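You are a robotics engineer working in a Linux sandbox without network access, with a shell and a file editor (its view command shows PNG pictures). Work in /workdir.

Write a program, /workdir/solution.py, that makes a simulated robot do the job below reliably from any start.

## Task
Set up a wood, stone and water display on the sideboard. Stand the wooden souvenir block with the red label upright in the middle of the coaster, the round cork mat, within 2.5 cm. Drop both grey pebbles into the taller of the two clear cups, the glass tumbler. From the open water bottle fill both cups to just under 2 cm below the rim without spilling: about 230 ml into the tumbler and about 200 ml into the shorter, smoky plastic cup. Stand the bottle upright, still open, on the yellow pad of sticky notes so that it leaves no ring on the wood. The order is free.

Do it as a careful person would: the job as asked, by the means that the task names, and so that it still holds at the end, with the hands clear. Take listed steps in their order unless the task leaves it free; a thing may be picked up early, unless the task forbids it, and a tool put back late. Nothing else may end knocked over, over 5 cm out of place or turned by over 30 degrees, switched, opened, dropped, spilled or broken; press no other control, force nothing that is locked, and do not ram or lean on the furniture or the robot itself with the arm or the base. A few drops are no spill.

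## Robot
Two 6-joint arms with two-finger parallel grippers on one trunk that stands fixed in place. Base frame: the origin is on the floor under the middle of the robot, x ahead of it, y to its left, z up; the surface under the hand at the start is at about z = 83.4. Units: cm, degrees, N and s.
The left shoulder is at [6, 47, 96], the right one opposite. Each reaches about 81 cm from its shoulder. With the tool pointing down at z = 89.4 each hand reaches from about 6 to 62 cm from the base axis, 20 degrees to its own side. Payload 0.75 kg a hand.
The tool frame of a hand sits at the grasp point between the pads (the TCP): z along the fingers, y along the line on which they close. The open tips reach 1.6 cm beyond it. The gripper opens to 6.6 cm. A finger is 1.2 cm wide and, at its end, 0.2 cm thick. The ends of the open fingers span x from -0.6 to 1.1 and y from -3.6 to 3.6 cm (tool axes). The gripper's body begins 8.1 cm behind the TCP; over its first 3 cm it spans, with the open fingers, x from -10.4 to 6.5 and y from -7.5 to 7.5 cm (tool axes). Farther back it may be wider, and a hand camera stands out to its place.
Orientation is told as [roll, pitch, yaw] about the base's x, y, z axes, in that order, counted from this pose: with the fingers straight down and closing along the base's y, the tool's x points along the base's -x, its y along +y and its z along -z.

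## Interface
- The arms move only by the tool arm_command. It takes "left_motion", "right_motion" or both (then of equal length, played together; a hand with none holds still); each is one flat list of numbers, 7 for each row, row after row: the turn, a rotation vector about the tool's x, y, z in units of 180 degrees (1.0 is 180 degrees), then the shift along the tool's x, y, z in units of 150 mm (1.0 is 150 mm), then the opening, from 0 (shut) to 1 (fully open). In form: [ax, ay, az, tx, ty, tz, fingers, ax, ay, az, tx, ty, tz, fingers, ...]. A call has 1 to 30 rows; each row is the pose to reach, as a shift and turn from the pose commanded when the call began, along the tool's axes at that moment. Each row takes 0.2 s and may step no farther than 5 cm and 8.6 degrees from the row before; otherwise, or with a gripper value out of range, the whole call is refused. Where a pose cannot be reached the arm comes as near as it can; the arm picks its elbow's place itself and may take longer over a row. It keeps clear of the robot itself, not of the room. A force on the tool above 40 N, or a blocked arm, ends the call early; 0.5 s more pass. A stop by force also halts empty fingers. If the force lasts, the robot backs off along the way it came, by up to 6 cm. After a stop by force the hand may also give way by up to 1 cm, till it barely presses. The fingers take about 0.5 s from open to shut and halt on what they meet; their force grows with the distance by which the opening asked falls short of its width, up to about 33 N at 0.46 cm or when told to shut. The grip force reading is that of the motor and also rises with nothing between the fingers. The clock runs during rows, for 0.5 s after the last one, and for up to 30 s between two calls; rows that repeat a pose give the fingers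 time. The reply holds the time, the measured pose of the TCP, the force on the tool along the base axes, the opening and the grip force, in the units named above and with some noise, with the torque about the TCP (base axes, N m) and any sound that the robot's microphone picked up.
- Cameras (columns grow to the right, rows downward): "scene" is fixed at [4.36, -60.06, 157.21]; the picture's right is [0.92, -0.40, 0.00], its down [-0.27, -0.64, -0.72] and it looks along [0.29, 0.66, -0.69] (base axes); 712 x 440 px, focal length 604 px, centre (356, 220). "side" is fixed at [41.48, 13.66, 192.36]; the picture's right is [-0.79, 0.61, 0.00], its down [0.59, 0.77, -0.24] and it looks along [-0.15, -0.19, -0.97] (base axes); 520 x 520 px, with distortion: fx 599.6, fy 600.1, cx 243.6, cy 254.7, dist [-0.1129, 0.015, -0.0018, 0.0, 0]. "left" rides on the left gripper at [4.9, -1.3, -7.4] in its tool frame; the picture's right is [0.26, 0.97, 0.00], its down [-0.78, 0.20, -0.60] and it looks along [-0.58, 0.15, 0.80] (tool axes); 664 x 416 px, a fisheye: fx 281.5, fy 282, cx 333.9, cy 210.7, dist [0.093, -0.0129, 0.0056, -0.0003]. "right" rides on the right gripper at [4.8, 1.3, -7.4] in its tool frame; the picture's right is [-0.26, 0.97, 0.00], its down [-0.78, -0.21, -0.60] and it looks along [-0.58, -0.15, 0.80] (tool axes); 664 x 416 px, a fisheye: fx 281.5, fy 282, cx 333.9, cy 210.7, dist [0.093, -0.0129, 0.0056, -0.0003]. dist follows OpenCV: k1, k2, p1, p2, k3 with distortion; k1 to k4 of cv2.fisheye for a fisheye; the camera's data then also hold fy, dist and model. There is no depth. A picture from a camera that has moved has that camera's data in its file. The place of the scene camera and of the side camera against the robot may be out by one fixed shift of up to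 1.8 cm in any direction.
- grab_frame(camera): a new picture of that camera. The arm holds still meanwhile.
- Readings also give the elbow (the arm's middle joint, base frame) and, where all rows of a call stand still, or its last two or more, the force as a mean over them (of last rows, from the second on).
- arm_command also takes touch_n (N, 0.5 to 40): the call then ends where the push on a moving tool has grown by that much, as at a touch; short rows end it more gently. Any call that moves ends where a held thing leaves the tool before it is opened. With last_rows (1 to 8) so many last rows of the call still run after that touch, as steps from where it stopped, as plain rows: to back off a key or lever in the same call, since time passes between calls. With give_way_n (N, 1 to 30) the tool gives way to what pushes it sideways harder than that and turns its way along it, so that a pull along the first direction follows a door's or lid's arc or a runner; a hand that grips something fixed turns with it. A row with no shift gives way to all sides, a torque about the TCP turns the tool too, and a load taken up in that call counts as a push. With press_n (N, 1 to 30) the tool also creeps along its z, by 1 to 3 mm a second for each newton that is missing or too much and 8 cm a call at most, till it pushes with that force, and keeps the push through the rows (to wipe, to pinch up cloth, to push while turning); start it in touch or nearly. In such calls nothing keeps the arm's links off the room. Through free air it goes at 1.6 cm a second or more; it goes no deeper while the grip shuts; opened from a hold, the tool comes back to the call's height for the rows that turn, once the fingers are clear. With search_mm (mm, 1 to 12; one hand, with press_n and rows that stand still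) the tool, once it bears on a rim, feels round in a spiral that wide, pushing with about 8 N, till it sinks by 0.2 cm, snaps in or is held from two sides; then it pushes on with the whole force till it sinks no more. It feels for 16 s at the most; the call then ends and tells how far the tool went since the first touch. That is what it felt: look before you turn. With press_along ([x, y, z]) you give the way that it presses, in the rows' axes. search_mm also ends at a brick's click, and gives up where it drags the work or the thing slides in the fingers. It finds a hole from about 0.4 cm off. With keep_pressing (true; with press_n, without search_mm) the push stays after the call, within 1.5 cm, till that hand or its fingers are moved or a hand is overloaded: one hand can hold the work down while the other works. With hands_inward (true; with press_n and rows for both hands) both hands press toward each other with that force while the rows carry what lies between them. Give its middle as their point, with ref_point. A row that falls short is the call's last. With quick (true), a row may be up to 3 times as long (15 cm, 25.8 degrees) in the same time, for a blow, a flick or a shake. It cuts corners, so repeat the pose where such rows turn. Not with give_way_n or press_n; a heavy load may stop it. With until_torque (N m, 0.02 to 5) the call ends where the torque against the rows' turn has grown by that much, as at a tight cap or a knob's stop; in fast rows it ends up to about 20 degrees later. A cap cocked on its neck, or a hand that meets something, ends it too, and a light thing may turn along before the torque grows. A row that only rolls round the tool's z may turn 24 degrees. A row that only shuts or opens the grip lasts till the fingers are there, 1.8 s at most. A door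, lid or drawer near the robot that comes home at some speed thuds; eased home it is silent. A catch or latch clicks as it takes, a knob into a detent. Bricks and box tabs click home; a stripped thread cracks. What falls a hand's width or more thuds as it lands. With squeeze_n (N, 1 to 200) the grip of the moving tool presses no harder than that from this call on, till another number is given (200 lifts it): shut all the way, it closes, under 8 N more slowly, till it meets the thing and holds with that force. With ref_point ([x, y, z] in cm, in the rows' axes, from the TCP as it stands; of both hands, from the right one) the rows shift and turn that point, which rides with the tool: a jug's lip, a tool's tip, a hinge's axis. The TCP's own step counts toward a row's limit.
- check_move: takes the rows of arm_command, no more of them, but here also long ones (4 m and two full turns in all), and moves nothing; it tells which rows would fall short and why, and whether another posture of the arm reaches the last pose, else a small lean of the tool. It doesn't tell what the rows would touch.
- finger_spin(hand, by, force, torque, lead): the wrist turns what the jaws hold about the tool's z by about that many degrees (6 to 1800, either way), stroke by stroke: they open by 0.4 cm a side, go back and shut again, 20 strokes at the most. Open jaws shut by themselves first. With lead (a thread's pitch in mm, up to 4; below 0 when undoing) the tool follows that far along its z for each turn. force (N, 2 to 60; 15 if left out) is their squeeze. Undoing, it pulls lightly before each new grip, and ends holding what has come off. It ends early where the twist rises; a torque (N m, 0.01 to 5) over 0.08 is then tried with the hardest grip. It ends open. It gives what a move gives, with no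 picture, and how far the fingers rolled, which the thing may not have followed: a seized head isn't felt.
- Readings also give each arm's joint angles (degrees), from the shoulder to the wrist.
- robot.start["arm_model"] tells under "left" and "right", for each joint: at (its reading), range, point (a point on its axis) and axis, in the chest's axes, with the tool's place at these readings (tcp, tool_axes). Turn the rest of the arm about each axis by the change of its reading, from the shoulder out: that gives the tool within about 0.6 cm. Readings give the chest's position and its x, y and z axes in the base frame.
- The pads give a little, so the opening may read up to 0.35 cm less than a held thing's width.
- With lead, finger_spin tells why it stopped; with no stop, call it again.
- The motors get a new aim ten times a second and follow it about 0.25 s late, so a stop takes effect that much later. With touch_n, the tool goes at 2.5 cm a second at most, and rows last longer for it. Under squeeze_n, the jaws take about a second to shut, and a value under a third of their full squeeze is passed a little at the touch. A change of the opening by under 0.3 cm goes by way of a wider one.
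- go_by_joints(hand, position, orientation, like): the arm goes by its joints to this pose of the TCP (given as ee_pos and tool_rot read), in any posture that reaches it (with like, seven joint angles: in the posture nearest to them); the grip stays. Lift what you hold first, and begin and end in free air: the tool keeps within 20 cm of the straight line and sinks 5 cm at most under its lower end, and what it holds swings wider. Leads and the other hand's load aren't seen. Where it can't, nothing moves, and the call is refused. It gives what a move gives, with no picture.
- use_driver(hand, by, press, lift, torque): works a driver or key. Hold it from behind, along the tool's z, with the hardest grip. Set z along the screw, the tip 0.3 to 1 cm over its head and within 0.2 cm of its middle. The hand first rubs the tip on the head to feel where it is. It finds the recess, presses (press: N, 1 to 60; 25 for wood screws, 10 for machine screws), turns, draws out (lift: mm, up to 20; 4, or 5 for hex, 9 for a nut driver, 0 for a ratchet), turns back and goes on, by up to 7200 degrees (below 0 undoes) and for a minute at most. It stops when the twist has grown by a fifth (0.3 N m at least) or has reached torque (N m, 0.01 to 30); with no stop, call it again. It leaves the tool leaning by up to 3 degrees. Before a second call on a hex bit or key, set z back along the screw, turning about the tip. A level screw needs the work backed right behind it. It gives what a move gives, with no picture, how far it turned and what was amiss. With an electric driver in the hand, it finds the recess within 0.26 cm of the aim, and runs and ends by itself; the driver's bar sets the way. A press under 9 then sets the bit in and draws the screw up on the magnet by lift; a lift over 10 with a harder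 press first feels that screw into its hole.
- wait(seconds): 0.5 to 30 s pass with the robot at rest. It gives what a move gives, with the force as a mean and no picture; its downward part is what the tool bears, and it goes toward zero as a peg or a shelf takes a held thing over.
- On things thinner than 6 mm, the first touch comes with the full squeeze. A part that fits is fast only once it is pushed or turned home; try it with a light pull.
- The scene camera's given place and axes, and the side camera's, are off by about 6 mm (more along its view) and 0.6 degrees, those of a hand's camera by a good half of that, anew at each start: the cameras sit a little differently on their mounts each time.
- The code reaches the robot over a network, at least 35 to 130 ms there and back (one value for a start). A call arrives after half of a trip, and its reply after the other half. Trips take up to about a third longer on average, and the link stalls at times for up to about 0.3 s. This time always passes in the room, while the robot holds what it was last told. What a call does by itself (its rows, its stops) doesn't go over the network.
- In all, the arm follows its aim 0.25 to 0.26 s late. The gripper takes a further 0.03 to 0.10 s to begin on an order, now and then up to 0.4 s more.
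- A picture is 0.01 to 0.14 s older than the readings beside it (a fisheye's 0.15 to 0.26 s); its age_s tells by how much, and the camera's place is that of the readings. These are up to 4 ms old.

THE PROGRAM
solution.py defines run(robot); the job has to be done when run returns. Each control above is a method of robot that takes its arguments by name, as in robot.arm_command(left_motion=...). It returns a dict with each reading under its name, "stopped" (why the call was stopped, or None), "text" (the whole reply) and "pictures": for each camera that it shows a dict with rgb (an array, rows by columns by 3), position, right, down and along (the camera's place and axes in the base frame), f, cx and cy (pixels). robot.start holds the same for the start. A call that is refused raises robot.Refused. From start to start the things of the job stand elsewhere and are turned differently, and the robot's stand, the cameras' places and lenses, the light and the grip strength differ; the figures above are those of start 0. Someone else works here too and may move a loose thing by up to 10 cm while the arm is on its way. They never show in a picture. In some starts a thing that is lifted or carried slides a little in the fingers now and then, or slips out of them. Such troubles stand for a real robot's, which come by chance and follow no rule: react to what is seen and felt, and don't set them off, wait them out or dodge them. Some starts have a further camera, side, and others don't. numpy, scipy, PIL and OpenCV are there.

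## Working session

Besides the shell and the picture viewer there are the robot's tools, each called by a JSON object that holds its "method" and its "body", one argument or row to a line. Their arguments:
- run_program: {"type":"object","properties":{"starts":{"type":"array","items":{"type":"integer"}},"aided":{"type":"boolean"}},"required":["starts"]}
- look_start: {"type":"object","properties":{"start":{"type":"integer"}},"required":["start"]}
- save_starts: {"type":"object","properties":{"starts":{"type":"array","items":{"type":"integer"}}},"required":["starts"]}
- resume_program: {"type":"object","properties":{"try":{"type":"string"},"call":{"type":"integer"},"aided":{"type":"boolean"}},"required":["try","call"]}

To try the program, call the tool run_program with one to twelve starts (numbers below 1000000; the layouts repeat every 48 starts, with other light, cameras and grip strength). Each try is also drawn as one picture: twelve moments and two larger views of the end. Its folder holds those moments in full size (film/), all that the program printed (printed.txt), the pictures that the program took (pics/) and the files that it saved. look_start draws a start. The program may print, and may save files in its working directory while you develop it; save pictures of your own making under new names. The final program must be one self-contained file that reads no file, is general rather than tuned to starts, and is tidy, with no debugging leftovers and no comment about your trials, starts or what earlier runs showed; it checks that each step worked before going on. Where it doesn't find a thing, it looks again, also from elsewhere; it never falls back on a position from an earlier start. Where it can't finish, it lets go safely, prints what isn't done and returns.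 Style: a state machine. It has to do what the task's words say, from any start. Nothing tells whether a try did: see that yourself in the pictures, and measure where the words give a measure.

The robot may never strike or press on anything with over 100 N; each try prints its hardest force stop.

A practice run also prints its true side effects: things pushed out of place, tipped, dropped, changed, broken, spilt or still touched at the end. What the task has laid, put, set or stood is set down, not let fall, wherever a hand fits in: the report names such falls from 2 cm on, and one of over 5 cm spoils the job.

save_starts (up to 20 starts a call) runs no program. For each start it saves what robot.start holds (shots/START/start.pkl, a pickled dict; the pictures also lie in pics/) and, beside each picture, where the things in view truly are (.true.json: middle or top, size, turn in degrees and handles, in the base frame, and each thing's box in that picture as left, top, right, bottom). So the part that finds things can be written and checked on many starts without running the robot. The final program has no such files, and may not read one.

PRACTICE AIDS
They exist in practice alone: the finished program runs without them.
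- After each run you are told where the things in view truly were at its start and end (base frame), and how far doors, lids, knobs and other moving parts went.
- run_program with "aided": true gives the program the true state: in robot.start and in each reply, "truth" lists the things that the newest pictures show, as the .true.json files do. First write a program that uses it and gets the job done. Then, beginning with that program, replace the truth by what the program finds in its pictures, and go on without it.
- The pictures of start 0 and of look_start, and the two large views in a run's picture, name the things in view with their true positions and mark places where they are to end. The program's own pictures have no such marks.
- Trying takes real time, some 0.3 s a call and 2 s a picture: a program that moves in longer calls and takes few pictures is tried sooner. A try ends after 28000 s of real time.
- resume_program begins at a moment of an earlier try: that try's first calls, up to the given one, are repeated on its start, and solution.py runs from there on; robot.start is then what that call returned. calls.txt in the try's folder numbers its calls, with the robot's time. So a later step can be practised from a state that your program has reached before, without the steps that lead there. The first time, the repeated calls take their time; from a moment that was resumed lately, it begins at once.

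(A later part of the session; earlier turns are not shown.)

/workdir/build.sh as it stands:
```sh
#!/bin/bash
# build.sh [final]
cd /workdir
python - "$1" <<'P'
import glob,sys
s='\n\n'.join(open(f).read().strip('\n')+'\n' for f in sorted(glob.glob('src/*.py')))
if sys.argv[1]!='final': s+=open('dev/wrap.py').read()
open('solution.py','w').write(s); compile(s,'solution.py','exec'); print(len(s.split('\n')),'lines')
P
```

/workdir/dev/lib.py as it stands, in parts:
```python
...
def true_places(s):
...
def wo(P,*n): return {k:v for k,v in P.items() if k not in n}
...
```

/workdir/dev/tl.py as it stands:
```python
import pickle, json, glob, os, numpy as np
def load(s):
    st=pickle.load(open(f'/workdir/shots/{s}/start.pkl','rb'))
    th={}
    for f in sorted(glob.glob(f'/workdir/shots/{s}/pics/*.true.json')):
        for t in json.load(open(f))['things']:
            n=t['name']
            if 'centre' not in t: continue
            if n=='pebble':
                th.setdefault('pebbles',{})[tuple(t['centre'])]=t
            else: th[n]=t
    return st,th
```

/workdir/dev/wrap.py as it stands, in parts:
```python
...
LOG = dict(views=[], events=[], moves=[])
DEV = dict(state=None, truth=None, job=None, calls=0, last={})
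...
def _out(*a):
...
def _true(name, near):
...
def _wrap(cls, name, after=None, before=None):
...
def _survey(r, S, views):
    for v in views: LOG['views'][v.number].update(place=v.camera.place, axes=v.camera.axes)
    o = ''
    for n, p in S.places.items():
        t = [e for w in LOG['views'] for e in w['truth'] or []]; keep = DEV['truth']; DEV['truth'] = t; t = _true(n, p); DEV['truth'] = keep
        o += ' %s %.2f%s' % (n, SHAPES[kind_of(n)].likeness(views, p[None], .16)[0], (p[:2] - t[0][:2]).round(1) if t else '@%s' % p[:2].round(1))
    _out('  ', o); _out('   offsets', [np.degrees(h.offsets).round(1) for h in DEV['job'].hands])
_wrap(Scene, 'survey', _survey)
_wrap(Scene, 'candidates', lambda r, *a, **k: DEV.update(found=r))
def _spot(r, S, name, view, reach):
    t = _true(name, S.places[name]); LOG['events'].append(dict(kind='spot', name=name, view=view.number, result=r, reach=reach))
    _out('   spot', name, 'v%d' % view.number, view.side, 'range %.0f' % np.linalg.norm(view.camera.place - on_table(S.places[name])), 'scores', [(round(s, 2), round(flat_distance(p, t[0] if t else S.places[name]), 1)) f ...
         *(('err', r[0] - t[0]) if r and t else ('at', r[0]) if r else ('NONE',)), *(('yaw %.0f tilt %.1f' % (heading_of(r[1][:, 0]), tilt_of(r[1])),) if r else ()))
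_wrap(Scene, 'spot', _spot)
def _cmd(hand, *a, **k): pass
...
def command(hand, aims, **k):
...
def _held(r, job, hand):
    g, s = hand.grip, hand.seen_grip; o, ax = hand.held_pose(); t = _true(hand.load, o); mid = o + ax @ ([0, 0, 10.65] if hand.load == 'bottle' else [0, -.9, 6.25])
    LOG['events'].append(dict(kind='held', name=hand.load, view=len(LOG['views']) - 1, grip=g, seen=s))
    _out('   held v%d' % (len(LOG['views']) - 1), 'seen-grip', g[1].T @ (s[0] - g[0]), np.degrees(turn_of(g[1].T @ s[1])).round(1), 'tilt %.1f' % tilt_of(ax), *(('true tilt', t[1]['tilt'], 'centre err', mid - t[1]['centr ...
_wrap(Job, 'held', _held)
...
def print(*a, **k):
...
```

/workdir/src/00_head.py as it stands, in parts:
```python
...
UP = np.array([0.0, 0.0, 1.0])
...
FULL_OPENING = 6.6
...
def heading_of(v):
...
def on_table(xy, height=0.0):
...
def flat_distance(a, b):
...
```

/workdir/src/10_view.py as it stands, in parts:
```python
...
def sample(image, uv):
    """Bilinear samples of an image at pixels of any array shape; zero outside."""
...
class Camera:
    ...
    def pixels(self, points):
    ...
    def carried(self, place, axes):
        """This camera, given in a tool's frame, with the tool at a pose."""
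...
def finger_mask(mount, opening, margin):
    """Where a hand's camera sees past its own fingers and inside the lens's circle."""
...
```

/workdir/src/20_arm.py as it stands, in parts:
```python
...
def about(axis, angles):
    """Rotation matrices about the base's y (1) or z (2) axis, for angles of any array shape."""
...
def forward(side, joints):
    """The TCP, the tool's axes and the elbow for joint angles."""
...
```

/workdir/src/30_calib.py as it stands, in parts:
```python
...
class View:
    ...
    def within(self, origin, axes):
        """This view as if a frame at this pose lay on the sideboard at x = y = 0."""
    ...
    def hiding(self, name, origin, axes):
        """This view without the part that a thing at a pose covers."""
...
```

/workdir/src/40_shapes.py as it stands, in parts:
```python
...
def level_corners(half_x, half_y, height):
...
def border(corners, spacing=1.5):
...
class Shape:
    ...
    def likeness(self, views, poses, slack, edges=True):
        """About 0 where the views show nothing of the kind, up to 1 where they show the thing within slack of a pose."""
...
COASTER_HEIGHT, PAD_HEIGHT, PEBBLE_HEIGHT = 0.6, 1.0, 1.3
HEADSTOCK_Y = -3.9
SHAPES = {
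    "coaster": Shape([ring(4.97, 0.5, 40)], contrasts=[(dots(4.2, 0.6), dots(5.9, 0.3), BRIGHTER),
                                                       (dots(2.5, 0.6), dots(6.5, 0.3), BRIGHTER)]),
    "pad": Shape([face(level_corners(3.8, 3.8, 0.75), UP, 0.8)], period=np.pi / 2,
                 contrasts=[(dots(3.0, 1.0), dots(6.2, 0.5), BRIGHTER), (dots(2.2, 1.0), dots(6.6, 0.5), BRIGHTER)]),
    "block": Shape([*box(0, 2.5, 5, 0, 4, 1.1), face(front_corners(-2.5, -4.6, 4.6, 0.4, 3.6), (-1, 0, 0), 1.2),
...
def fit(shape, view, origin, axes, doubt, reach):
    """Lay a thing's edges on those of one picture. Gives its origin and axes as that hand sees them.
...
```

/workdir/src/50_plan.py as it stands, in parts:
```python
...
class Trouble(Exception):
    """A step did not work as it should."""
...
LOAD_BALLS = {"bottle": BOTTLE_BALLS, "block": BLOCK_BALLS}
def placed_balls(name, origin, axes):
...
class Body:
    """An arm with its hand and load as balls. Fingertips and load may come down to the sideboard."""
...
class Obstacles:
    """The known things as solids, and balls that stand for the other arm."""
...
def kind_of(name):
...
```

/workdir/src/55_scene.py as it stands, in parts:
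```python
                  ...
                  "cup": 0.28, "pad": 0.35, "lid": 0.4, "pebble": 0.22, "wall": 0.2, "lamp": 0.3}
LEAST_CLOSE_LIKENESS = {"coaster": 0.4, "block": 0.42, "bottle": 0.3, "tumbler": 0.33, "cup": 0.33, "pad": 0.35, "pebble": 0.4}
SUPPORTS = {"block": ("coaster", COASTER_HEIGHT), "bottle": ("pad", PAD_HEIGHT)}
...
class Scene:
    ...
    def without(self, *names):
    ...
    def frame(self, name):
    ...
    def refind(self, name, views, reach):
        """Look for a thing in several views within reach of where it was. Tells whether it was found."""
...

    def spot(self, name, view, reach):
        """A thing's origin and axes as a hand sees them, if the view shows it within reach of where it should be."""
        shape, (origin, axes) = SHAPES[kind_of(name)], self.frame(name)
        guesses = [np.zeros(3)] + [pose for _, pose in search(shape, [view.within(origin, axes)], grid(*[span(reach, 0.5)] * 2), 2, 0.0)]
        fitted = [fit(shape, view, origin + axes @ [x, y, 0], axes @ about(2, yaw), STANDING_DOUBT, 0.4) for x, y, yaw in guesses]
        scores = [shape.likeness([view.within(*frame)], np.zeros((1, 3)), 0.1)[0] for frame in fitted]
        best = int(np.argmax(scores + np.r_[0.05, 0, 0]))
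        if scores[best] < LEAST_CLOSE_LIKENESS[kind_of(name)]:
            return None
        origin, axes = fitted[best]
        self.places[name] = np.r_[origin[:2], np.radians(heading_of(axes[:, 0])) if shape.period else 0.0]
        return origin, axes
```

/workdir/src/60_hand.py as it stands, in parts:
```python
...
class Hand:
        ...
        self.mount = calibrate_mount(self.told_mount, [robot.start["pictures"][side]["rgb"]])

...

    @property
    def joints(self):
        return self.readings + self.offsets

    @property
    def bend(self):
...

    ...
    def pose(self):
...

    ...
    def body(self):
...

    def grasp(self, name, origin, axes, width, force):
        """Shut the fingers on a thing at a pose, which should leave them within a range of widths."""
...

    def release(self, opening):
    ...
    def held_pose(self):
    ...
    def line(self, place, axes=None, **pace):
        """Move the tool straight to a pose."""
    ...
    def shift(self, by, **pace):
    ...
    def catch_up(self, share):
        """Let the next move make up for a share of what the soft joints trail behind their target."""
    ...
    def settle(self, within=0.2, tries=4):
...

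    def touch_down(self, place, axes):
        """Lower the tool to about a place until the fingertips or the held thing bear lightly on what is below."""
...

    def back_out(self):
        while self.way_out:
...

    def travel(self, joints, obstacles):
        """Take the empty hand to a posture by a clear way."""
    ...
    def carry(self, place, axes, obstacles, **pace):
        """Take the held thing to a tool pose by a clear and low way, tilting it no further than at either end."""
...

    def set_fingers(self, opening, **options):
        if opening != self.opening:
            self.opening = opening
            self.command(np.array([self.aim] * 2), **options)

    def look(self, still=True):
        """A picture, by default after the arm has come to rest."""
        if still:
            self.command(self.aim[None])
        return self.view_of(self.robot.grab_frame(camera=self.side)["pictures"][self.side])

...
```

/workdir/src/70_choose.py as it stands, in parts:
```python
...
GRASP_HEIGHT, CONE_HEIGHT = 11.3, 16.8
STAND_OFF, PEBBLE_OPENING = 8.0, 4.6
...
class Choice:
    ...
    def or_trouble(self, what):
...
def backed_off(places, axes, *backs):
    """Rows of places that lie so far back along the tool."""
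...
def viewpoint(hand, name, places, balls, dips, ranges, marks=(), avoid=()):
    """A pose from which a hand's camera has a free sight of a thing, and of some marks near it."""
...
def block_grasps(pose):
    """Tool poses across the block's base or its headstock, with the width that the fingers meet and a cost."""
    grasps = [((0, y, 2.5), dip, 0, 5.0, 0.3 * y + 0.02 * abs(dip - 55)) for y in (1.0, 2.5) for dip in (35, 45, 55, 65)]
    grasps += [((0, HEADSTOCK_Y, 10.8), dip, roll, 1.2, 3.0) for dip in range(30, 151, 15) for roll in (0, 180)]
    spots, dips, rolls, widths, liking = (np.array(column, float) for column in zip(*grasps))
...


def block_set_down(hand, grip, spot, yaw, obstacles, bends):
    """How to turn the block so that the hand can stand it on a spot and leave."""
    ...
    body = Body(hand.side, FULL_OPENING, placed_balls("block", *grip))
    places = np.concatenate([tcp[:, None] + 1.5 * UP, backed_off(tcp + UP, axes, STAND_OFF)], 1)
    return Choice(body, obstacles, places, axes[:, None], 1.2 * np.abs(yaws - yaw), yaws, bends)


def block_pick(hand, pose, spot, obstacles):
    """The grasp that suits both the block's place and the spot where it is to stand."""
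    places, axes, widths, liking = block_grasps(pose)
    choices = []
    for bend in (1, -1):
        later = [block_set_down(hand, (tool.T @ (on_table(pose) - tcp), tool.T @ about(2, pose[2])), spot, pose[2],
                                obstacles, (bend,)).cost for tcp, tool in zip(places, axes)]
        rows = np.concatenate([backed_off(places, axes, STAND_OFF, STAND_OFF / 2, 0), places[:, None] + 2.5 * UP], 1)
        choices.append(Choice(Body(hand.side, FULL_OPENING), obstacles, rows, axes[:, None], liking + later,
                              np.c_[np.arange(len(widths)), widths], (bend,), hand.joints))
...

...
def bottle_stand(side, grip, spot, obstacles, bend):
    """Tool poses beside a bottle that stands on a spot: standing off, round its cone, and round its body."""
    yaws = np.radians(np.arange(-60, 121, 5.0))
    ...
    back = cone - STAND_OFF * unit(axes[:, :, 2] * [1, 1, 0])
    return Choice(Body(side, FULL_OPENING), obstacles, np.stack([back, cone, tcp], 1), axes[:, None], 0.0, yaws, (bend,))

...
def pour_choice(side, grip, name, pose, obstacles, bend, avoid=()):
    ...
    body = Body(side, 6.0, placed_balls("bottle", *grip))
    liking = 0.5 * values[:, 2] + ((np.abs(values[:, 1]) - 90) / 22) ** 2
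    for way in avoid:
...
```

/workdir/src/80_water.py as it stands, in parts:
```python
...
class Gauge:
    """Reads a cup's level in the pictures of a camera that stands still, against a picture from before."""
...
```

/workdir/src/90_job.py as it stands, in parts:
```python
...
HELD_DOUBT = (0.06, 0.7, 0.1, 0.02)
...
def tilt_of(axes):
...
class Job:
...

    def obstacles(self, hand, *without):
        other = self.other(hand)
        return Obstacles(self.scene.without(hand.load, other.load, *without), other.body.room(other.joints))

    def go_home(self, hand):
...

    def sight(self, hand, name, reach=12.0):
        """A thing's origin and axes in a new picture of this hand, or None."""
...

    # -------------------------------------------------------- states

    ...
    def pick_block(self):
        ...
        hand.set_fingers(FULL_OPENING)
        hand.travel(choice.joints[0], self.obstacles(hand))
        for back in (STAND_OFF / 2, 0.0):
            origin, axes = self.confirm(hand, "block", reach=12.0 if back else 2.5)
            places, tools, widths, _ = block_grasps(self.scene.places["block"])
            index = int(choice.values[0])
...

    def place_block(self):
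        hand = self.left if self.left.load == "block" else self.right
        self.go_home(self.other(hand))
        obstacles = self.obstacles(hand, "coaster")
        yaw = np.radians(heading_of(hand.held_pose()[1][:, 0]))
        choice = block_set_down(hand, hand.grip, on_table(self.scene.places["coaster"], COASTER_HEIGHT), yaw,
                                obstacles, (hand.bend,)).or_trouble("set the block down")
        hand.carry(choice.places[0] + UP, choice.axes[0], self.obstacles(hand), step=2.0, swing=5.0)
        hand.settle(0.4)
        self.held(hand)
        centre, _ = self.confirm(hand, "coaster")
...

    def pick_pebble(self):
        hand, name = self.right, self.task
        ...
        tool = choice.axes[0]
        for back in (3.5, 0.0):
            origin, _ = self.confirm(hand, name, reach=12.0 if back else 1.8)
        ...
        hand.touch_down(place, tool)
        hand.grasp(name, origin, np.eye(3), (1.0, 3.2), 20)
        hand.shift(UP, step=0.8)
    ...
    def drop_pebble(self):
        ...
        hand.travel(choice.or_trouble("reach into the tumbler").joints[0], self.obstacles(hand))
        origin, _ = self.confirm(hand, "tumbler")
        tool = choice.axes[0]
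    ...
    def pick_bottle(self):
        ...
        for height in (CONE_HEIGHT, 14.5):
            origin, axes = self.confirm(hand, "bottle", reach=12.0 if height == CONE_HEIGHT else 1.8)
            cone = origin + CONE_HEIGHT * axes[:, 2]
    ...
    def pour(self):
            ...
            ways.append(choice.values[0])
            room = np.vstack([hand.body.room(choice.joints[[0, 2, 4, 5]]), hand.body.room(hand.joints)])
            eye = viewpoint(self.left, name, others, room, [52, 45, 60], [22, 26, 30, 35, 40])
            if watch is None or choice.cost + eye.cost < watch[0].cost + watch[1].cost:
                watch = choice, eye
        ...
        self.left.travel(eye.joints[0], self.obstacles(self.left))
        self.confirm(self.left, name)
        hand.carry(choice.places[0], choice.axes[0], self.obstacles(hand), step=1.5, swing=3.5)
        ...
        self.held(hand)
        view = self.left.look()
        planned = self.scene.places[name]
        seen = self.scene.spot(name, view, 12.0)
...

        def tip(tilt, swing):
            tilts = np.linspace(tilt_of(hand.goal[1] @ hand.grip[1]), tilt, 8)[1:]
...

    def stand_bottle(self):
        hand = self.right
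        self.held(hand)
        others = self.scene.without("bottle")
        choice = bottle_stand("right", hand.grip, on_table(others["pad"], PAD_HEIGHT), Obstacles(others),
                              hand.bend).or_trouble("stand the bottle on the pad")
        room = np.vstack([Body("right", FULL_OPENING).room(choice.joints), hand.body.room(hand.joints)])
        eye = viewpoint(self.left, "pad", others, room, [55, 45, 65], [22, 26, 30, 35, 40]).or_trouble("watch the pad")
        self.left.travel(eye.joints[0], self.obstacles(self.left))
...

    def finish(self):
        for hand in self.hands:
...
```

```bash
cd /workdir && python - <<'E'
def sub(f,a,b):
    s=open(f).read(); assert s.count(a)==1,(f,a,s.count(a)); open(f,'w').write(s.replace(a,b))
def cut(f,a,b,new):
    s=open(f).read(); i=s.index(a); j=s.index(b,i) if b else len(s); open(f,'w').write(s[:i]+new+s[j:])
f='src/55_scene.py'
sub(f,'"block": 0.42, "bottle": 0.3, "tumbler": 0.33, "cup": 0.33, "pad": 0.35, "pebble": 0.4}','"block": 0.4, "bottle": 0.4, "tumbler": 0.36, "cup": 0.36, "pad": 0.4, "pebble": 0.38}')
sub(f,'''    def spot(self, name, view, reach):
        """A thing's origin and axes as a hand sees them, if the view shows it within reach of where it should be."""
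        shape, (origin, axes) = SHAPES[kind_of(name)], self.frame(name)
''','''    def spot(self, name, view):
        """A thing's origin and axes as a hand sees them, if the view shows it about where it should be."""
        shape, (origin, axes) = SHAPES[kind_of(name)], self.frame(name)
        reach = 7.0 if name == "block" else 1.5
''')
f='src/60_hand.py'
cut(f,'    def touch_down(','    def back_out(','''    def touch_down(self, place, axes, early):
        """Lower the tool until its fingertips or its load bear lightly, at a place or up to so much above it."""
        self.line(place + (early + 0.4) * UP, axes, step=1.0)
        self.settle(0.3, 2)
        stuck = -1.2
        for height in np.arange(early, -3.0, -0.4):
            before = np.array([self.pose[0][2], forward(self.side, self.aim)[0][2]])
            self.catch_up(0.3)
            self.line(place + height * UP, axes)
            sunk, pushed = before - [self.pose[0][2], forward(self.side, self.aim)[0][2]]
            stuck = 0.0 if sunk > 0.6 * pushed else stuck + pushed - sunk
            if stuck > 0.7:
                self.shift(stuck * UP)
                return
        raise Trouble(f"the {self.side} hand found nothing to bear on")

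''')
cut(f,'    def set_fingers(','    def look(','''    def set_fingers(self, opening, **options):
        """Open or shut the fingers and wait until they are at rest."""
        if opening != self.opening:
            self.opening, before = opening, -1.0
            while abs(self.width - before) > 0.06 and abs(self.width - opening) > 0.1:
                before = self.width
                self.command(np.array([self.aim] * 2), **options)

''')
f='src/70_choose.py'
sub(f,'''    places = np.concatenate([tcp[:, None] + 1.5 * UP, backed_off(tcp + UP, axes, STAND_OFF)], 1)
''','''    places = np.concatenate([tcp[:, None], backed_off(tcp + UP, axes, STAND_OFF)], 1)
''')
sub(f,'''    places, axes, widths, liking = block_grasps(pose)
    choices = []
''','''    places, axes, widths, liking = block_grasps(pose)
    corners = on_table(pose) + border(level_corners(2.5, 5, 4)) @ about(2, pose[2]).T
    past_fingers = finger_mask(hand.mount, FULL_OPENING, 4)
    liking += [10 * (1 - sample(past_fingers, hand.mount.carried(tcp - STAND_OFF * tool[:, 2], tool).pixels(corners)).mean())
               for tcp, tool in zip(places, axes)]
    choices = []
''')
sub(f,'"""Tool poses beside a bottle that stands on a spot: standing off, round its cone, and round its body."""','"""Tool poses at a bottle that stands on a spot: round its body, round its cone, and standing off."""')
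sub(f,'np.stack([back, cone, tcp], 1)','np.stack([tcp, cone, back], 1)')
sub(f,'0.5 * values[:, 2] + ((np','0.5 * values[:, 2] + ((np')
sub(f,'((0, HEADSTOCK_Y, 10.8), dip, roll, 1.2, 3.0)','((0, HEADSTOCK_Y, 10.8), dip, roll, 1.0, 3.0)')

f='src/90_job.py'
cut(f,'    def sight(','    # -------------------------------------------------------- states','''    def look(self, hand, at):
        """A new picture for finding a thing, without what lies over it or is being carried."""
        view = hand.look()
        for name in LOAD_BALLS:
            holder = self.holder_of(name)
            if name != at and (holder or (name in self.scene.places and SHAPES[kind_of(at)].middle[2] < 1)):
                view = view.hiding(name, *(holder.held_pose() if holder else self.scene.frame(name)))
        return view

    def find(self, name):
        """Look for a thing from one place after another, until the pictures agree on it."""
        views = []
        for _ in range(4):
            options = [(viewpoint(hand, name, self.scene.without(self.other(hand).load), self.other(hand).room,
                                  [70, 60, 80, 50], [30, 36, 42, 50], avoid=[view.camera.place for view in views]), hand)
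                       for hand in self.hands if not hand.load]
            choice, hand = min(options, key=lambda option: option[0].cost)
            hand.set_fingers(FULL_OPENING)
            hand.travel(choice.or_trouble(f"look for the {name}").joints[0], self.obstacles(hand))
            views.append(self.look(hand, name))
            if len(views) > 1 and self.scene.refind(name, views, 13.0):
                return
        raise Trouble(f"the {name} is not to be seen")

    def confirm(self, name, view):
        """A thing's origin and axes in a view. It is trouble if it is not where the move was planned for."""
        planned = self.scene.places[name]
        seen = self.scene.spot(name, view)
        if seen is None or flat_distance(seen[0], planned) > 2.0:
            self.doubted = name if seen is None else None
            raise Trouble(f"the {name} is not where it was")
        return seen

    def see(self, hand, name):
        return self.confirm(name, self.look(hand, name))

    def held(self, hand):
        """Look how the held thing sits in the fingers now."""
        view, shape = hand.look(), SHAPES[hand.load]
        origin, axes = view.tcp + view.tool @ hand.grip[0], view.tool @ hand.grip[1]
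        fitted = [fit(shape, view, origin - slide * axes[:, 2], axes, HELD_DOUBT, 0.6) for slide in (0.0, 0.8, 1.6)]
        scores = [shape.likeness([view.within(*frame)], np.zeros((1, 3)), 0.1)[0] for frame in fitted]
        origin, axes = fitted[int(np.argmax(scores))]
        hand.seen_scores = scores
        hand.seen_grip = (view.tool.T @ (origin - view.tcp), view.tool.T @ axes)

    def watch(self, hand, name, room):
        """A pose from which a hand sees a thing while the other arm fills a room."""
        return viewpoint(hand, name, self.scene.without(self.other(hand).load), np.vstack([room, self.other(hand).room]),
                         [52, 45, 60, 36], [22, 26, 30, 35, 40, 46, 52])

    def stand(self, hand, choice, anchor, tolerance):
        """Stand the held thing with an anchor point on the middle of its support, while the other hand watches."""
        name, watcher, tool = hand.load, self.other(hand), choice.axes[0]
        support, height = SUPPORTS[name]
        eye = self.watch(watcher, support, Body(hand.side, FULL_OPENING).room(choice.joints))
        watcher.set_fingers(FULL_OPENING)
        watcher.travel(eye.or_trouble(f"watch the {support}").joints[0], self.obstacles(watcher))
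        hand.carry(choice.places[0] + 3 * UP, tool, self.obstacles(hand), step=2.0, swing=5.0)
        hand.settle(0.4)
        self.held(hand)
        middle = self.see(watcher, support)[0] + height * UP
        place = middle - tool @ (hand.grip[0] + hand.grip[1] @ anchor)
        hand.touch_down(place, tool, 2.4)
        origin, axes = hand.held_pose()
        self.scene.places[name] = np.r_[origin[:2], np.radians(heading_of(axes[:, 0]))]
        watcher.look()
        hand.way_out = [(hand.pose[0] + later - choice.places[0], tool) for later in choice.places[1:]]
        hand.release(FULL_OPENING)
        hand.back_out()
        view = self.look(watcher, name)
        origin, axes = self.confirm(name, view)
        middle = self.confirm(support, view.hiding(name, origin, axes))[0]
        if flat_distance(origin + axes @ anchor, middle) > tolerance:
            raise Trouble(f"the {name} is not in the middle of the {support}")
        self.tasks.remove(name)

''')
sub(f,'''    def obstacles(self, hand, *without):
        other = self.other(hand)
        return Obstacles(self.scene.without(hand.load, other.load, *without), other.body.room(other.joints))
''','''    def holder_of(self, name):
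        return next((hand for hand in self.hands if hand.load == name), None)

    def obstacles(self, hand, *without):
        return Obstacles(self.scene.without(self.left.load, self.right.load, *without), self.other(hand).room)
''')
sub('src/60_hand.py','''    def grasp(self''','''    @property
    def room(self):
        return self.body.room(self.joints)

    def grasp(self''')
sub(f,'''            origin, axes = self.confirm(hand, "block", reach=12.0 if back else 2.5)
''','''            origin, axes = self.see(hand, "block") if back else (origin, axes)
''')
cut(f,'    def place_block(','    def pick_pebble(','''    def place_block(self):
        hand = self.holder_of("block")
        self.held(hand)
        yaw = np.radians(heading_of(hand.held_pose()[1][:, 0]))
        choice = block_set_down(hand, hand.grip, on_table(self.scene.places["coaster"], COASTER_HEIGHT), yaw,
                                Obstacles(self.scene.without("block", "coaster")), (hand.bend,))
        self.stand(hand, choice.or_trouble("set the block down"), np.array([0, -0.4, 0]), 1.5)
        return self.choose

''')
cut(f,'''        for back in (3.5, 0.0):''','''        hand.grasp(name''','''        origin, _ = self.see(hand, name)
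        place = origin - tool @ [0.45, 0, 1.6] + 0.3 * np.hypot(*tool[:2, 2]) * UP
        hand.way_out = [(place - STAND_OFF * tool[:, 2], tool)]
        hand.line(place + UP - 2.5 * tool[:, 2], tool, step=1.5)
        hand.settle(0.3, 2)
        hand.touch_down(place, tool, 0.8)
''')
sub(f,'self.confirm(hand, "tumbler")','self.see(hand, "tumbler")')
sub(f,'''self.confirm(hand, "bottle", reach=12.0 if height == CONE_HEIGHT else 1.8)''','self.see(hand, "bottle")')
sub(f,'''        hand.travel(choice.joints[0], self.obstacles(hand))
        tool = choice.axes[0]
        back =''','''        hand.travel(choice.joints[-1], self.obstacles(hand))
        tool = choice.axes[0]
        back =''')
cut(f,'''            room = np.vstack([hand.body.room(choice.joints[[0''','''            if watch is None''','''            eye = self.watch(self.left, name, hand.body.room(choice.joints[[0, 2, 4, 5]]))
''')
sub(f,'self.confirm(self.left, name)','self.see(self.left, name)')
cut(f,'''        view = self.left.look()
        planned''','''        def tip(''','''        view = self.look(self.left, name)
        gauge = Gauge(name, view, *self.confirm(name, view))

''')
cut(f,'    def stand_bottle(','    def finish(','''    def stand_bottle(self):
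        hand = self.right
        choice = bottle_stand("right", hand.grip, on_table(self.scene.places["pad"], PAD_HEIGHT),
                              Obstacles(self.scene.without("bottle")), hand.bend)
        self.stand(hand, choice.or_trouble("stand the bottle on the pad"), np.zeros(3), 0.8)
        return self.choose

''')
f='dev/wrap.py'
cut(f,'def _spot(','_wrap(Scene, \'spot\'','''def _spot(r, S, name, view):
    t = _true(name, S.places[name]); LOG['events'].append(dict(kind='spot', name=name, view=view.number, result=r))
    _out('   spot', name, 'v%d' % view.number, view.side, 'range %.0f' % np.linalg.norm(view.camera.place - on_table(S.places[name])), 'scores', np.array(DEV['scores'][-3:]),
         *(('err', r[0] - t[0]) if r and t else ('at', r[0]) if r else ('NONE',)), *(('yaw %.0f tilt %.1f' % (heading_of(r[1][:, 0]), tilt_of(r[1])),) if r else ()))
_wrap(Shape, 'likeness', lambda r, *a, **k: DEV.update(scores=DEV.get('scores', [])[-4:] + [r[0]]) if len(r) == 1 else None)
def _refind(r, S, name, views, reach):
    t = _true(name, S.places[name]); _out('   refind', name, [v.number for v in views], [(round(s, 2), p[:2].round(1)) for s, p in DEV['found']], 'truth', t and t[0])
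_wrap(Scene, 'refind', _refind)
''')
sub(f,"'seen-grip',","np.array(hand.seen_scores), 'seen-grip',")
sub(f,"""    _out('  ', o);""","""    _out('  ', o[:170]); _out('  ', o[170:]);""")
E
./build.sh; cat > dev/t26.py <<'E'
# offline: block choice + watcher
exec(open('/workdir/dev/t16.py').read().split('for s in')[0])
for s in range(48):
    P=true_places(s); spot=on_table(P['coaster'],.6); ob=Obstacles(wo(P,'block','coaster'))
    c,h=min(((block_pick(h,P['block'],spot,ob),h) for h in(Lh,Rh)),key=lambda o:o[0].cost); o=Lh if h is Rh else Rh
    tcp,tool=c.places[2],c.axes[2]; g=(tool.T@(on_table(P['block'])-tcp),tool.T); d=block_set_down(h,g,spot,0,ob,(1 if c.joints[0][4]>0 else -1,))
    room=np.vstack([Body(h.side,6.6).room(d.joints),Body(h.side,1,placed_balls('block',*g)).room(c.joints[3])])
    v=viewpoint(o,'coaster',wo(P,'block'),room,[52,45,60,36],[22,26,30,35,40,46,52])
    print('%2d %s %.1f #%d set %.1f/%d watch %.1f %s'%(s,h.side[0],c.cost,c.values[0],d.cost,np.degrees(d.values),v.cost,v.values.round()),end=' | ' if s%3<2 else '\n')
E
python dev/t26.py
```

```text
1801 lines
 0 l 2.6 #2 set 1.7/0 watch 2.2 [112.  52.  35.] |  1 l 6.7 #13 set 1.7/0 watch 2.9 [52. 36. 30.] |  2 r 5.1 #21 set 1.7/0 watch 0.9 [-90.  52.  22.]
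 3 r 8.4 #23 set 2.0/-14 watch 0.5 [-38.  52.  22.] |  4 r 5.4 #21 set 2.0/-14 watch 0.9 [-45.  52.  26.] |  5 l 5.2 #15 set 1.7/0 watch 1.5 [45. 45. 26.]
 6 l 5.2 #15 set 1.7/0 watch 1.6 [52. 36. 22.] |  7 r 5.8 #21 set 2.4/-29 watch 0.9 [-38.  52.  26.] |  8 l 4.9 #3 set 1.7/0 watch 2.6 [52. 52. 35.]
 9 r 5.5 #20 set 2.0/-14 watch 0.5 [-38.  52.  22.] | 10 l 5.7 #13 set 1.7/0 watch 2.1 [52. 36. 26.] | 11 l 3.0 #2 set 2.0/14 watch 3.9 [105.  45.  46.]
12 r 5.7 #23 set 2.0/-14 watch 0.6 [-52.  52.  22.] | 13 r 6.4 #21 set 2.2/-14 watch 0.9 [-45.  52.  26.] | 14 r 5.5 #22 set 2.0/-14 watch 0.5 [-38.  52.  22.]
15 l 5.3 #15 set 1.7/0 watch 2.1 [38. 36. 26.] | 16 l 2.9 #3 set 1.7/0 watch 2.2 [52. 52. 35.] | 17 l 5.8 #13 set 1.7/0 watch 2.1 [30. 36. 26.]
18 l 5.2 #13 set 1.7/0 watch 1.5 [38. 45. 26.] | 19 r 5.1 #21 set 1.7/0 watch 0.9 [-90.  52.  22.] | 20 l 8.7 #13 set 1.7/0 watch 2.0 [38. 36. 22.]
21 l 3.3 #2 set 2.0/14 watch 3.4 [52. 45. 40.] | 22 r 5.4 #21 set 2.0/-14 watch 0.9 [-52.  52.  26.] | 23 l 3.1 #2 set 2.1/14 watch 3.2 [105.  45.  40.]
24 r 5.5 #23 set 2.0/-14 watch 0.6 [-52.  52.  22.] | 25 l 5.3 #15 set 1.7/0 watch 1.4 [45. 52. 30.] | 26 r 5.6 #23 set 2.0/-14 watch 0.5 [-38.  52.  22.]
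27 r 5.7 #21 set 2.2/-14 watch 0.9 [-45.  52.  26.] | 28 l 4.8 #2 set 1.7/0 watch 2.3 [15. 36. 26.] | 29 l 4.2 #3 set 2.0/14 watch 2.6 [22. 36. 30.]
30 r 5.1 #21 set 1.7/0 watch 0.9 [-82.  52.  22.] | 31 l 5.4 #15 set 1.9/0 watch 3.1 [45. 36. 30.] | 32 l 2.6 #2 set 1.7/0 watch 3.2 [112.  45.  40.]
33 l 2.6 #2 set 1.7/0 watch 2.7 [15. 45. 30.] | 34 r 5.2 #22 set 1.7/0 watch 0.5 [-38.  52.  22.] | 35 l 3.1 #2 set 2.0/14 watch 2.7 [22. 36. 30.]
36 r 5.1 #19 set 1.7/0 watch 0.9 [-45.  52.  26.] | 37 l 3.7 #3 set 2.3/29 watch 3.5 [38. 36. 35.] | 38 l 2.7 #3 set 1.7/0 watch 4.3 [105.  45.  46.]
39 r 5.1 #21 set 1.7/0 watch 0.9 [-90.  52.  22.] | 40 l 5.7 #13 set 1.7/0 watch 2.1 [38. 36. 26.] | 41 l 5.2 #15 set 1.7/0 watch 2.1 [38. 36. 26.]
42 r 5.7 #21 set 2.3/-29 watch 0.9 [-45.  52.  26.] | 43 l 2.6 #2 set 1.7/0 watch 2.5 [60. 45. 35.] | 44 r 5.6 #23 set 2.0/-14 watch 0.6 [-38.  52.  22.]
45 l 8.0 #13 set 4.4/0 watch 3.1 [45. 45. 40.] | 46 r 5.3 #23 set 1.7/0 watch 0.5 [-38.  52.  22.] | 47 r 5.2 #24 set 1.7/0 watch 0.5 [-30.  52.  22.]
```

```bash
cd /workdir && ./build.sh && sed -n '/^class Job/,$p' src/90_job.py | sed -n '118,330p'
```

```text
1801 lines
    def survey(self):
        """Photograph the sideboard from above with both hands, calibrate the arms and find the things."""
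        if not self.views:
            self.views = [hand.view_of(self.robot.start["pictures"][hand.side]) for hand in self.hands]
        self.doubted = None
        for hand in (self.right, self.left):
            for values in (SURVEY if len(self.views) < 12 else SECOND_SURVEY)[hand.side]:
                hand.line(*pose_of(values))
                self.views.append(hand.look())
            hand.line(*pose_of(HOMES[hand.side]))
        for hand, offsets in zip(self.hands, calibrate_arms(self.views).values()):
            hand.target, hand.offsets = hand.target + offsets - hand.offsets, offsets
        self.scene.survey(self.views)
        missing = [name for name in NEEDED if name not in self.scene.places]
        if missing:
            print("Not seen:", missing)
            if len(self.views) < 15:
                return self.survey
        return self.choose

    def choose(self):
        """Take up the next task that is open and has not failed too often."""
        needs = {"block": ("block", "coaster"), "bottle": ("bottle", "pad"), "tumbler": ("bottle", "tumbler"),
                 "cup": ("bottle", "cup"), "pebble 1": ("pebble 1", "tumbler"), "pebble 2": ("pebble 2", "tumbler")}
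        for task in self.tasks:
            if self.failures[task] < PATIENCE and all(name in self.scene.places for name in needs[task]):
                self.task, thing = task, needs[task][0]
                holding = any(hand.load == thing for hand in self.hands)
                if task == "block":
                    return self.place_block if holding else self.pick_block
                if kind_of(task) == "pebble":
                    return self.drop_pebble if holding else self.pick_pebble
                return self.pick_bottle if not holding else self.stand_bottle if task == "bottle" else self.pour
        self.task = None
        return self.finish

    def recover(self):
        for hand in self.hands:
            if hand.load and not hand.holds:
                self.doubted = hand.load
                self.scene.places[hand.load][:2] = hand.held_pose()[0][:2]
                hand.load, hand.way_out = None, [(hand.pose[0] + 6 * UP, hand.pose[1])]
            if not hand.load and hand.way_out:
                hand.set_fingers(FULL_OPENING if hand.opening == 0 else hand.opening)
                hand.back_out()
        if self.doubted:
            name, self.doubted = self.doubted, None
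            self.find(name)
        return self.choose if self.scene.places else self.survey

    def pick_block(self):
        pose, spot = self.scene.places["block"], on_table(self.scene.places["coaster"], COASTER_HEIGHT)
        obstacles = Obstacles(self.scene.without("block", "coaster"))
        choice, hand = min(((block_pick(hand, pose, spot, obstacles), hand) for hand in self.hands),
                           key=lambda option: option[0].cost)
        choice.or_trouble("grasp the block")
        self.go_home(self.other(hand))
        hand.set_fingers(FULL_OPENING)
        hand.travel(choice.joints[0], self.obstacles(hand))
        for back in (STAND_OFF / 2, 0.0):
            origin, axes = self.see(hand, "block") if back else (origin, axes)
            places, tools, widths, _ = block_grasps(self.scene.places["block"])
            index = int(choice.values[0])
            place, tool = places[index] + (origin[2] - TABLE) * UP, tools[index]
            hand.way_out = [(place - STAND_OFF * tool[:, 2], tool)]
            hand.line(place - back * tool[:, 2], tool, step=1.5)
            hand.settle()
        hand.grasp("block", origin, axes, (widths[index] - 0.7, widths[index] + 0.7), 200)
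        hand.way_out = []
        hand.shift(3.5 * UP, step=1.0)
        hand.settle(0.5)
        return self.place_block

    def place_block(self):
        hand = self.holder_of("block")
        self.held(hand)
        yaw = np.radians(heading_of(hand.held_pose()[1][:, 0]))
        choice = block_set_down(hand, hand.grip, on_table(self.scene.places["coaster"], COASTER_HEIGHT), yaw,
                                Obstacles(self.scene.without("block", "coaster")), (hand.bend,))
        self.stand(hand, choice.or_trouble("set the block down"), np.array([0, -0.4, 0]), 1.5)
        return self.choose

    def pick_pebble(self):
        hand, name = self.right, self.task
        choice = pebble_pick(hand, self.scene.places[name], Obstacles(self.scene.without(name)))
        if choice.cost > 30 and "bottle" in self.tasks[self.tasks.index(name):] and not self.failures[name]:
            self.failures[name] += 1
            self.tasks.append(self.tasks.pop(self.tasks.index(name)))
            return self.choose
        choice.or_trouble("grasp the pebble")
        self.go_home(self.left)
        hand.set_fingers(PEBBLE_OPENING)
        hand.travel(choice.joints[0], self.obstacles(hand))
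        tool = choice.axes[0]
        origin, _ = self.see(hand, name)
        place = origin - tool @ [0.45, 0, 1.6] + 0.3 * np.hypot(*tool[:2, 2]) * UP
        hand.way_out = [(place - STAND_OFF * tool[:, 2], tool)]
        hand.line(place + UP - 2.5 * tool[:, 2], tool, step=1.5)
        hand.settle(0.3, 2)
        hand.touch_down(place, tool, 0.8)
        hand.grasp(name, origin, np.eye(3), (1.0, 3.2), 20)
        hand.shift(UP, step=0.8)
        hand.back_out()
        return self.drop_pebble

    def drop_pebble(self):
        hand, name = self.right, self.task
        self.go_home(self.left)
        choice = pebble_drop(hand, self.scene.places["tumbler"], self.obstacles(hand, "tumbler"))
        hand.travel(choice.or_trouble("reach into the tumbler").joints[0], self.obstacles(hand))
        origin, _ = self.see(hand, "tumbler")
        tool = choice.axes[0]
        place = origin + (TUMBLER_RIM[0] + (0.7 if "tumbler" not in self.tasks else -0.8)) * UP - tool @ [0.45, 0, 0]
        hand.line(place - 3.5 * tool[:, 2], tool, step=1.5)
        hand.settle()
        hand.line(place, step=1.0)
        hand.settle(0.3)
        hand.way_out = [(place - STAND_OFF * tool[:, 2], tool)]
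        hand.release(hand.held_width + 1.0)
        del self.scene.places[name]
        self.tasks.remove(name)
        hand.back_out()
        hand.look()
        return self.choose

    def pick_bottle(self):
        hand, places = self.right, self.scene.places
        obstacles, options = Obstacles(self.scene.without("bottle")), []
        for dip, bend in itertools.product((10, 20), (1, -1)):
            grip = bottle_grip(dip)
            choice = bottle_stand("right", grip, self.scene.frame("bottle")[0], obstacles, bend)
            later = [pour_choice("right", grip, name, places[name], obstacles, bend).cost
                     for name in RIMS if name in self.tasks and name in places]
            if "pad" in places:
                later.append(bottle_stand("right", grip, on_table(places["pad"], PAD_HEIGHT), obstacles, bend).cost)
            options.append((2 * choice.cost + sum(later), choice))
        choice = min(options, key=lambda option: option[0])[1].or_trouble("grasp the bottle")
        self.go_home(self.left)
        hand.set_fingers(FULL_OPENING)
        hand.travel(choice.joints[-1], self.obstacles(hand))
        tool = choice.axes[0]
        back = STAND_OFF * unit(tool[:, 2] * [1, 1, 0])
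        for height in (CONE_HEIGHT, 14.5):
            origin, axes = self.see(hand, "bottle")
            cone = origin + CONE_HEIGHT * axes[:, 2]
            hand.way_out = [(cone, tool), (cone - back, tool)]
            hand.line(origin + height * axes[:, 2], tool, step=1.2)
            hand.settle(0.12)
        hand.line(origin + GRASP_HEIGHT * axes[:, 2], step=0.5)
        hand.settle(0.2, 2)
        hand.grasp("bottle", origin, axes, (5.4, 6.4), 200)
        hand.way_out = []
        self.held(hand)
        hand.shift(4 * UP, step=0.8)
        hand.settle(0.5)
        return self.choose

    def pour(self):
        hand, name = self.right, self.task
        self.held(hand)
        others = self.scene.without("bottle")
        ways, watch = [], None
        for _ in range(4):
            choice = pour_choice("right", hand.grip, name, others[name], Obstacles(others), hand.bend, ways)
            ways.append(choice.values[0])
            eye = self.watch(self.left, name, hand.body.room(choice.joints[[0, 2, 4, 5]]))
            if watch is None or choice.cost + eye.cost < watch[0].cost + watch[1].cost:
                watch = choice, eye
        choice, eye = watch[0].or_trouble(f"pour into the {name}"), watch[1].or_trouble(f"watch the {name}")
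        self.left.set_fingers(FULL_OPENING)
        self.left.travel(eye.joints[0], self.obstacles(self.left))
        self.see(self.left, name)
        hand.carry(choice.places[0], choice.axes[0], self.obstacles(hand), step=1.5, swing=3.5)
        hand.settle(0.4)
        self.held(hand)
        view = self.look(self.left, name)
        gauge = Gauge(name, view, *self.confirm(name, view))

        def tip(tilt, swing):
            tilts = np.linspace(tilt_of(hand.goal[1] @ hand.grip[1]), tilt, 8)[1:]
            before, then = tilt_of(hand.held_pose()[1]), hand.time
            hand.catch_up(0.5)
            hand.follow(hand.solve(*pouring_poses(hand.grip, name, self.scene.places[name], choice.values, tilts)), swing=swing)
            self.water.run(name, (before, tilt_of(hand.held_pose()[1])), hand.time - then)

        tip(max(self.water.tilt_for(0.3) - 3, POUR_TILTS[0]), 3.0)
        for _ in range(25):
            for _ in range(2):
                flow = np.clip(self.water.missing(name) / 3.5, 5, 13)
                if self.water.missing(name) > 5:
                    tip(min(self.water.tilt_for(flow * 1.15), tilt_of(hand.held_pose()[1]) + 3), 8.0)
            if self.water.missing(name) <= 5:
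                break
            self.water.weigh(name, gauge.levels, gauge.scores(self.left.look(still=False)))
        tip(tilt_of(hand.held_pose()[1]) - 15, 8.0)
        tip(POUR_TILTS[0], 4.0)
        self.water.weigh(name, gauge.levels, gauge.scores(self.left.look()))
        self.tasks.remove(name)
        return self.choose

    def stand_bottle(self):
        hand = self.right
        choice = bottle_stand("right", hand.grip, on_table(self.scene.places["pad"], PAD_HEIGHT),
                              Obstacles(self.scene.without("bottle")), hand.bend)
        self.stand(hand, choice.or_trouble("stand the bottle on the pad"), np.zeros(3), 0.8)
        return self.choose

    def finish(self):
        for hand in self.hands:
            self.go_home(hand)


def run(robot):
```

{"method": "run_program", "body": {
  "starts": [2,101],
  "aided": true
}}

```text
start 2: the program ran to its end; ended at 584 s after 516 calls; force stops 0; side effects: none; picture: runs/010_start2/film.png
truly, at the start (base frame, cm): wooden souvenir block middle [37.5, -4.0, 89.7], turned -90.0 degrees; coaster top [31.8, 14.3, 84.0], turned 135.0 degrees; pebble middle [33.6, -25.3, 84.1], turned 179.0 degrees; tumbler middle [30.2, -15.6, 88.0], turned 93.0 degrees; pebble middle [50.9, -22.8, 84.1], turned 171.0 degrees; water bottle middle [41.0, -31.5, 94.1], turned 73.0 degrees; clear pen cup middle [47.6, -10.4, 87.2], turned -127.0 degrees; sticky notes middle [52.5, -34.8, 83.9], turned -63.0 degrees; right light bar button middle [52.2, -49.3, 95.6], slid to -0.0 (shut 0.0, open 0.3); model ship middle [45.3, 68.0, 103.6], turned -90.0 degrees; lid middle [47.0, -43.4, 84.1], turned -90.0 degrees; forest picture block middle [39.5, 59.7, 87.4], turned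 -90.0 degrees; keepsake chest lid middle [50.4, 16.4, 95.4], turned to -0.0 degrees (shut 0.0, open 92.0); camera middle [48.5, 12.0, 101.1], turned -90.0 degrees
truly, at the end (base frame, cm): wooden souvenir block middle [32.0, 13.5, 90.3], turned -89.0 degrees; coaster top [31.8, 14.4, 84.0], turned 135.0 degrees; pebble middle [30.0, -15.4, 85.3], turned -172.0 degrees; tumbler middle [30.1, -15.6, 88.0], turned 95.0 degrees; pebble middle [31.2, -13.6, 85.5], turned 36.0 degrees; water bottle middle [53.0, -35.6, 95.1], turned 15.0 degrees; clear pen cup middle [47.6, -10.4, 87.2], turned -127.0 degrees; sticky notes middle [52.5, -34.9, 83.9], turned -63.0 degrees; right light bar button middle [52.2, -49.3, 95.6], slid to -0.0 (shut 0.0, open 0.3); model ship middle [45.3, 68.0, 103.6], turned -90.0 degrees; forest picture block middle [39.5, 59.7, 87.4], turned -90.0 degrees; lid middle [47.0, -43.4, 84.1], turned -90.0 degrees; keepsake chest lid middle [50.4, 16.4, 95.4], turned to -0.0 degrees (shut 0.0, open 92.0); camera middle [48.5, 12.0, 101.1], turned -90.0 degrees
truly, parts that move: right light bar button slides from 0 (shut) to 3 (open) mm: -0 at the start, -0 to -0 on the way, -0 at the end; keepsake chest lid turns from 0 (shut) to 92 (open) degrees: -0 at the start, -0 to -0 on the way, -0 at the end; keepsake chest drawer slides from 0 (shut) to 90 (open) mm: 0 at the start, 0 to 0 on the way, 0 at the end; sideboard drawer slides from 0 (shut) to 195 (open) mm: 0 at the start, 0 to 0 on the way, 0 at the end
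Trouble: the bottle is not where it was.
Trouble: the bottle is not where it was.
Trouble: the bottle is not where it was.
Trouble: the bottle is not where it was.
Trouble: the bottle is not where it was.
Not done: stand the bottle on the pad.

start 101: the program ran to its end; ended at 614 s after 512 calls; force stops 0; side effects: none; picture: runs/010_start101/film.png
truly, at the start (base frame, cm): wooden souvenir block middle [41.3, 13.1, 89.7], turned -90.0 degrees; coaster top [36.8, 28.5, 84.0], turned -77.0 degrees; pebble middle [34.2, -10.1, 84.1], turned -154.0 degrees; tumbler middle [39.0, -2.4, 88.0], turned -90.0 degrees; pebble middle [40.4, -17.1, 84.1], turned -147.0 degrees; water bottle middle [38.4, -24.2, 94.1], turned 115.0 degrees; clear pen cup middle [49.4, -2.9, 87.2], turned 27.0 degrees; sticky notes middle [52.8, -20.1, 83.9], turned -63.0 degrees; camera middle [53.5, 25.0, 101.1], turned -90.0 degrees; brass trophy middle [55.0, 13.7, 93.1], turned -90.0 degrees; coaster middle [36.8, 28.5, 83.7], turned -77.0 degrees; keepsake chest lid middle [55.4, 29.4, 95.4], turned to -0.0 degrees (shut 0.0, open 92.0); lid middle [52.0, -30.4, 84.1], turned -90.0 degrees; keepsake chest drawer middle [53.6, 29.4, 85.7], slid to 0.0 (shut 0.0, open 9.0); sideboard drawer middle [44.1, 15.8, 73.6], slid to 0.0 (shut 0.0, open 19.5); keepsake chest middle [55.7, 29.4, 89.0], turned -90.0 degrees
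truly, at the end (base frame, cm): wooden souvenir block middle [37.1, 28.0, 90.3], turned -92.0 degrees; pebble middle [40.5, -3.3, 85.2], turned -150.0 degrees; tumbler middle [39.0, -2.4, 88.0], turned -90.0 degrees; pebble middle [38.9, -0.8, 85.3], turned -159.0 degrees; water bottle middle [54.0, -20.6, 95.1], turned 115.0 degrees; clear pen cup middle [49.4, -2.9, 87.2], turned 27.0 degrees; sticky notes middle [52.8, -20.1, 83.9], turned -63.0 degrees; right light bar button middle [57.2, -49.3, 95.6], slid to -0.0 (shut 0.0, open 0.3); model ship middle [50.3, 67.9, 103.6], turned -90.0 degrees; coaster middle [37.1, 27.9, 83.7], turned -77.0 degrees; forest picture block middle [44.5, 59.7, 87.4], turned -90.0 degrees; camera middle [53.5, 25.0, 101.1], turned -90.0 degrees; keepsake chest lid middle [55.4, 29.4, 95.4], turned to -0.0 degrees (shut 0.0, open 92.0); lid middle [52.0, -30.4, 84.1], turned -90.0 degrees; keepsake chest drawer middle [53.6, 29.4, 85.7], slid to 0.0 (shut 0.0, open 9.0)
truly, parts that move: keepsake chest lid turns from 0 (shut) to 92 (open) degrees: -0 at the start, -0 to -0 on the way, -0 at the end; keepsake chest drawer slides from 0 (shut) to 90 (open) mm: 0 at the start, 0 to 0 on the way, 0 at the end; sideboard drawer slides from 0 (shut) to 195 (open) mm: 0 at the start, 0 to 0 on the way, 0 at the end; right light bar button slides from 0 (shut) to 3 (open) mm: -0 at the start, -0 to -0 on the way, -0 at the end
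Trouble: the block is not where it was.
Trouble: the block is not where it was.
Trouble: the bottle is not in the middle of the pad.
Trouble: the bottle is not in the middle of the pad.
Trouble: the pad is not where it was.
Trouble: the bottle is not where it was.
Trouble: the bottle is not in the middle of the pad.
Not done: stand the bottle on the pad.
```

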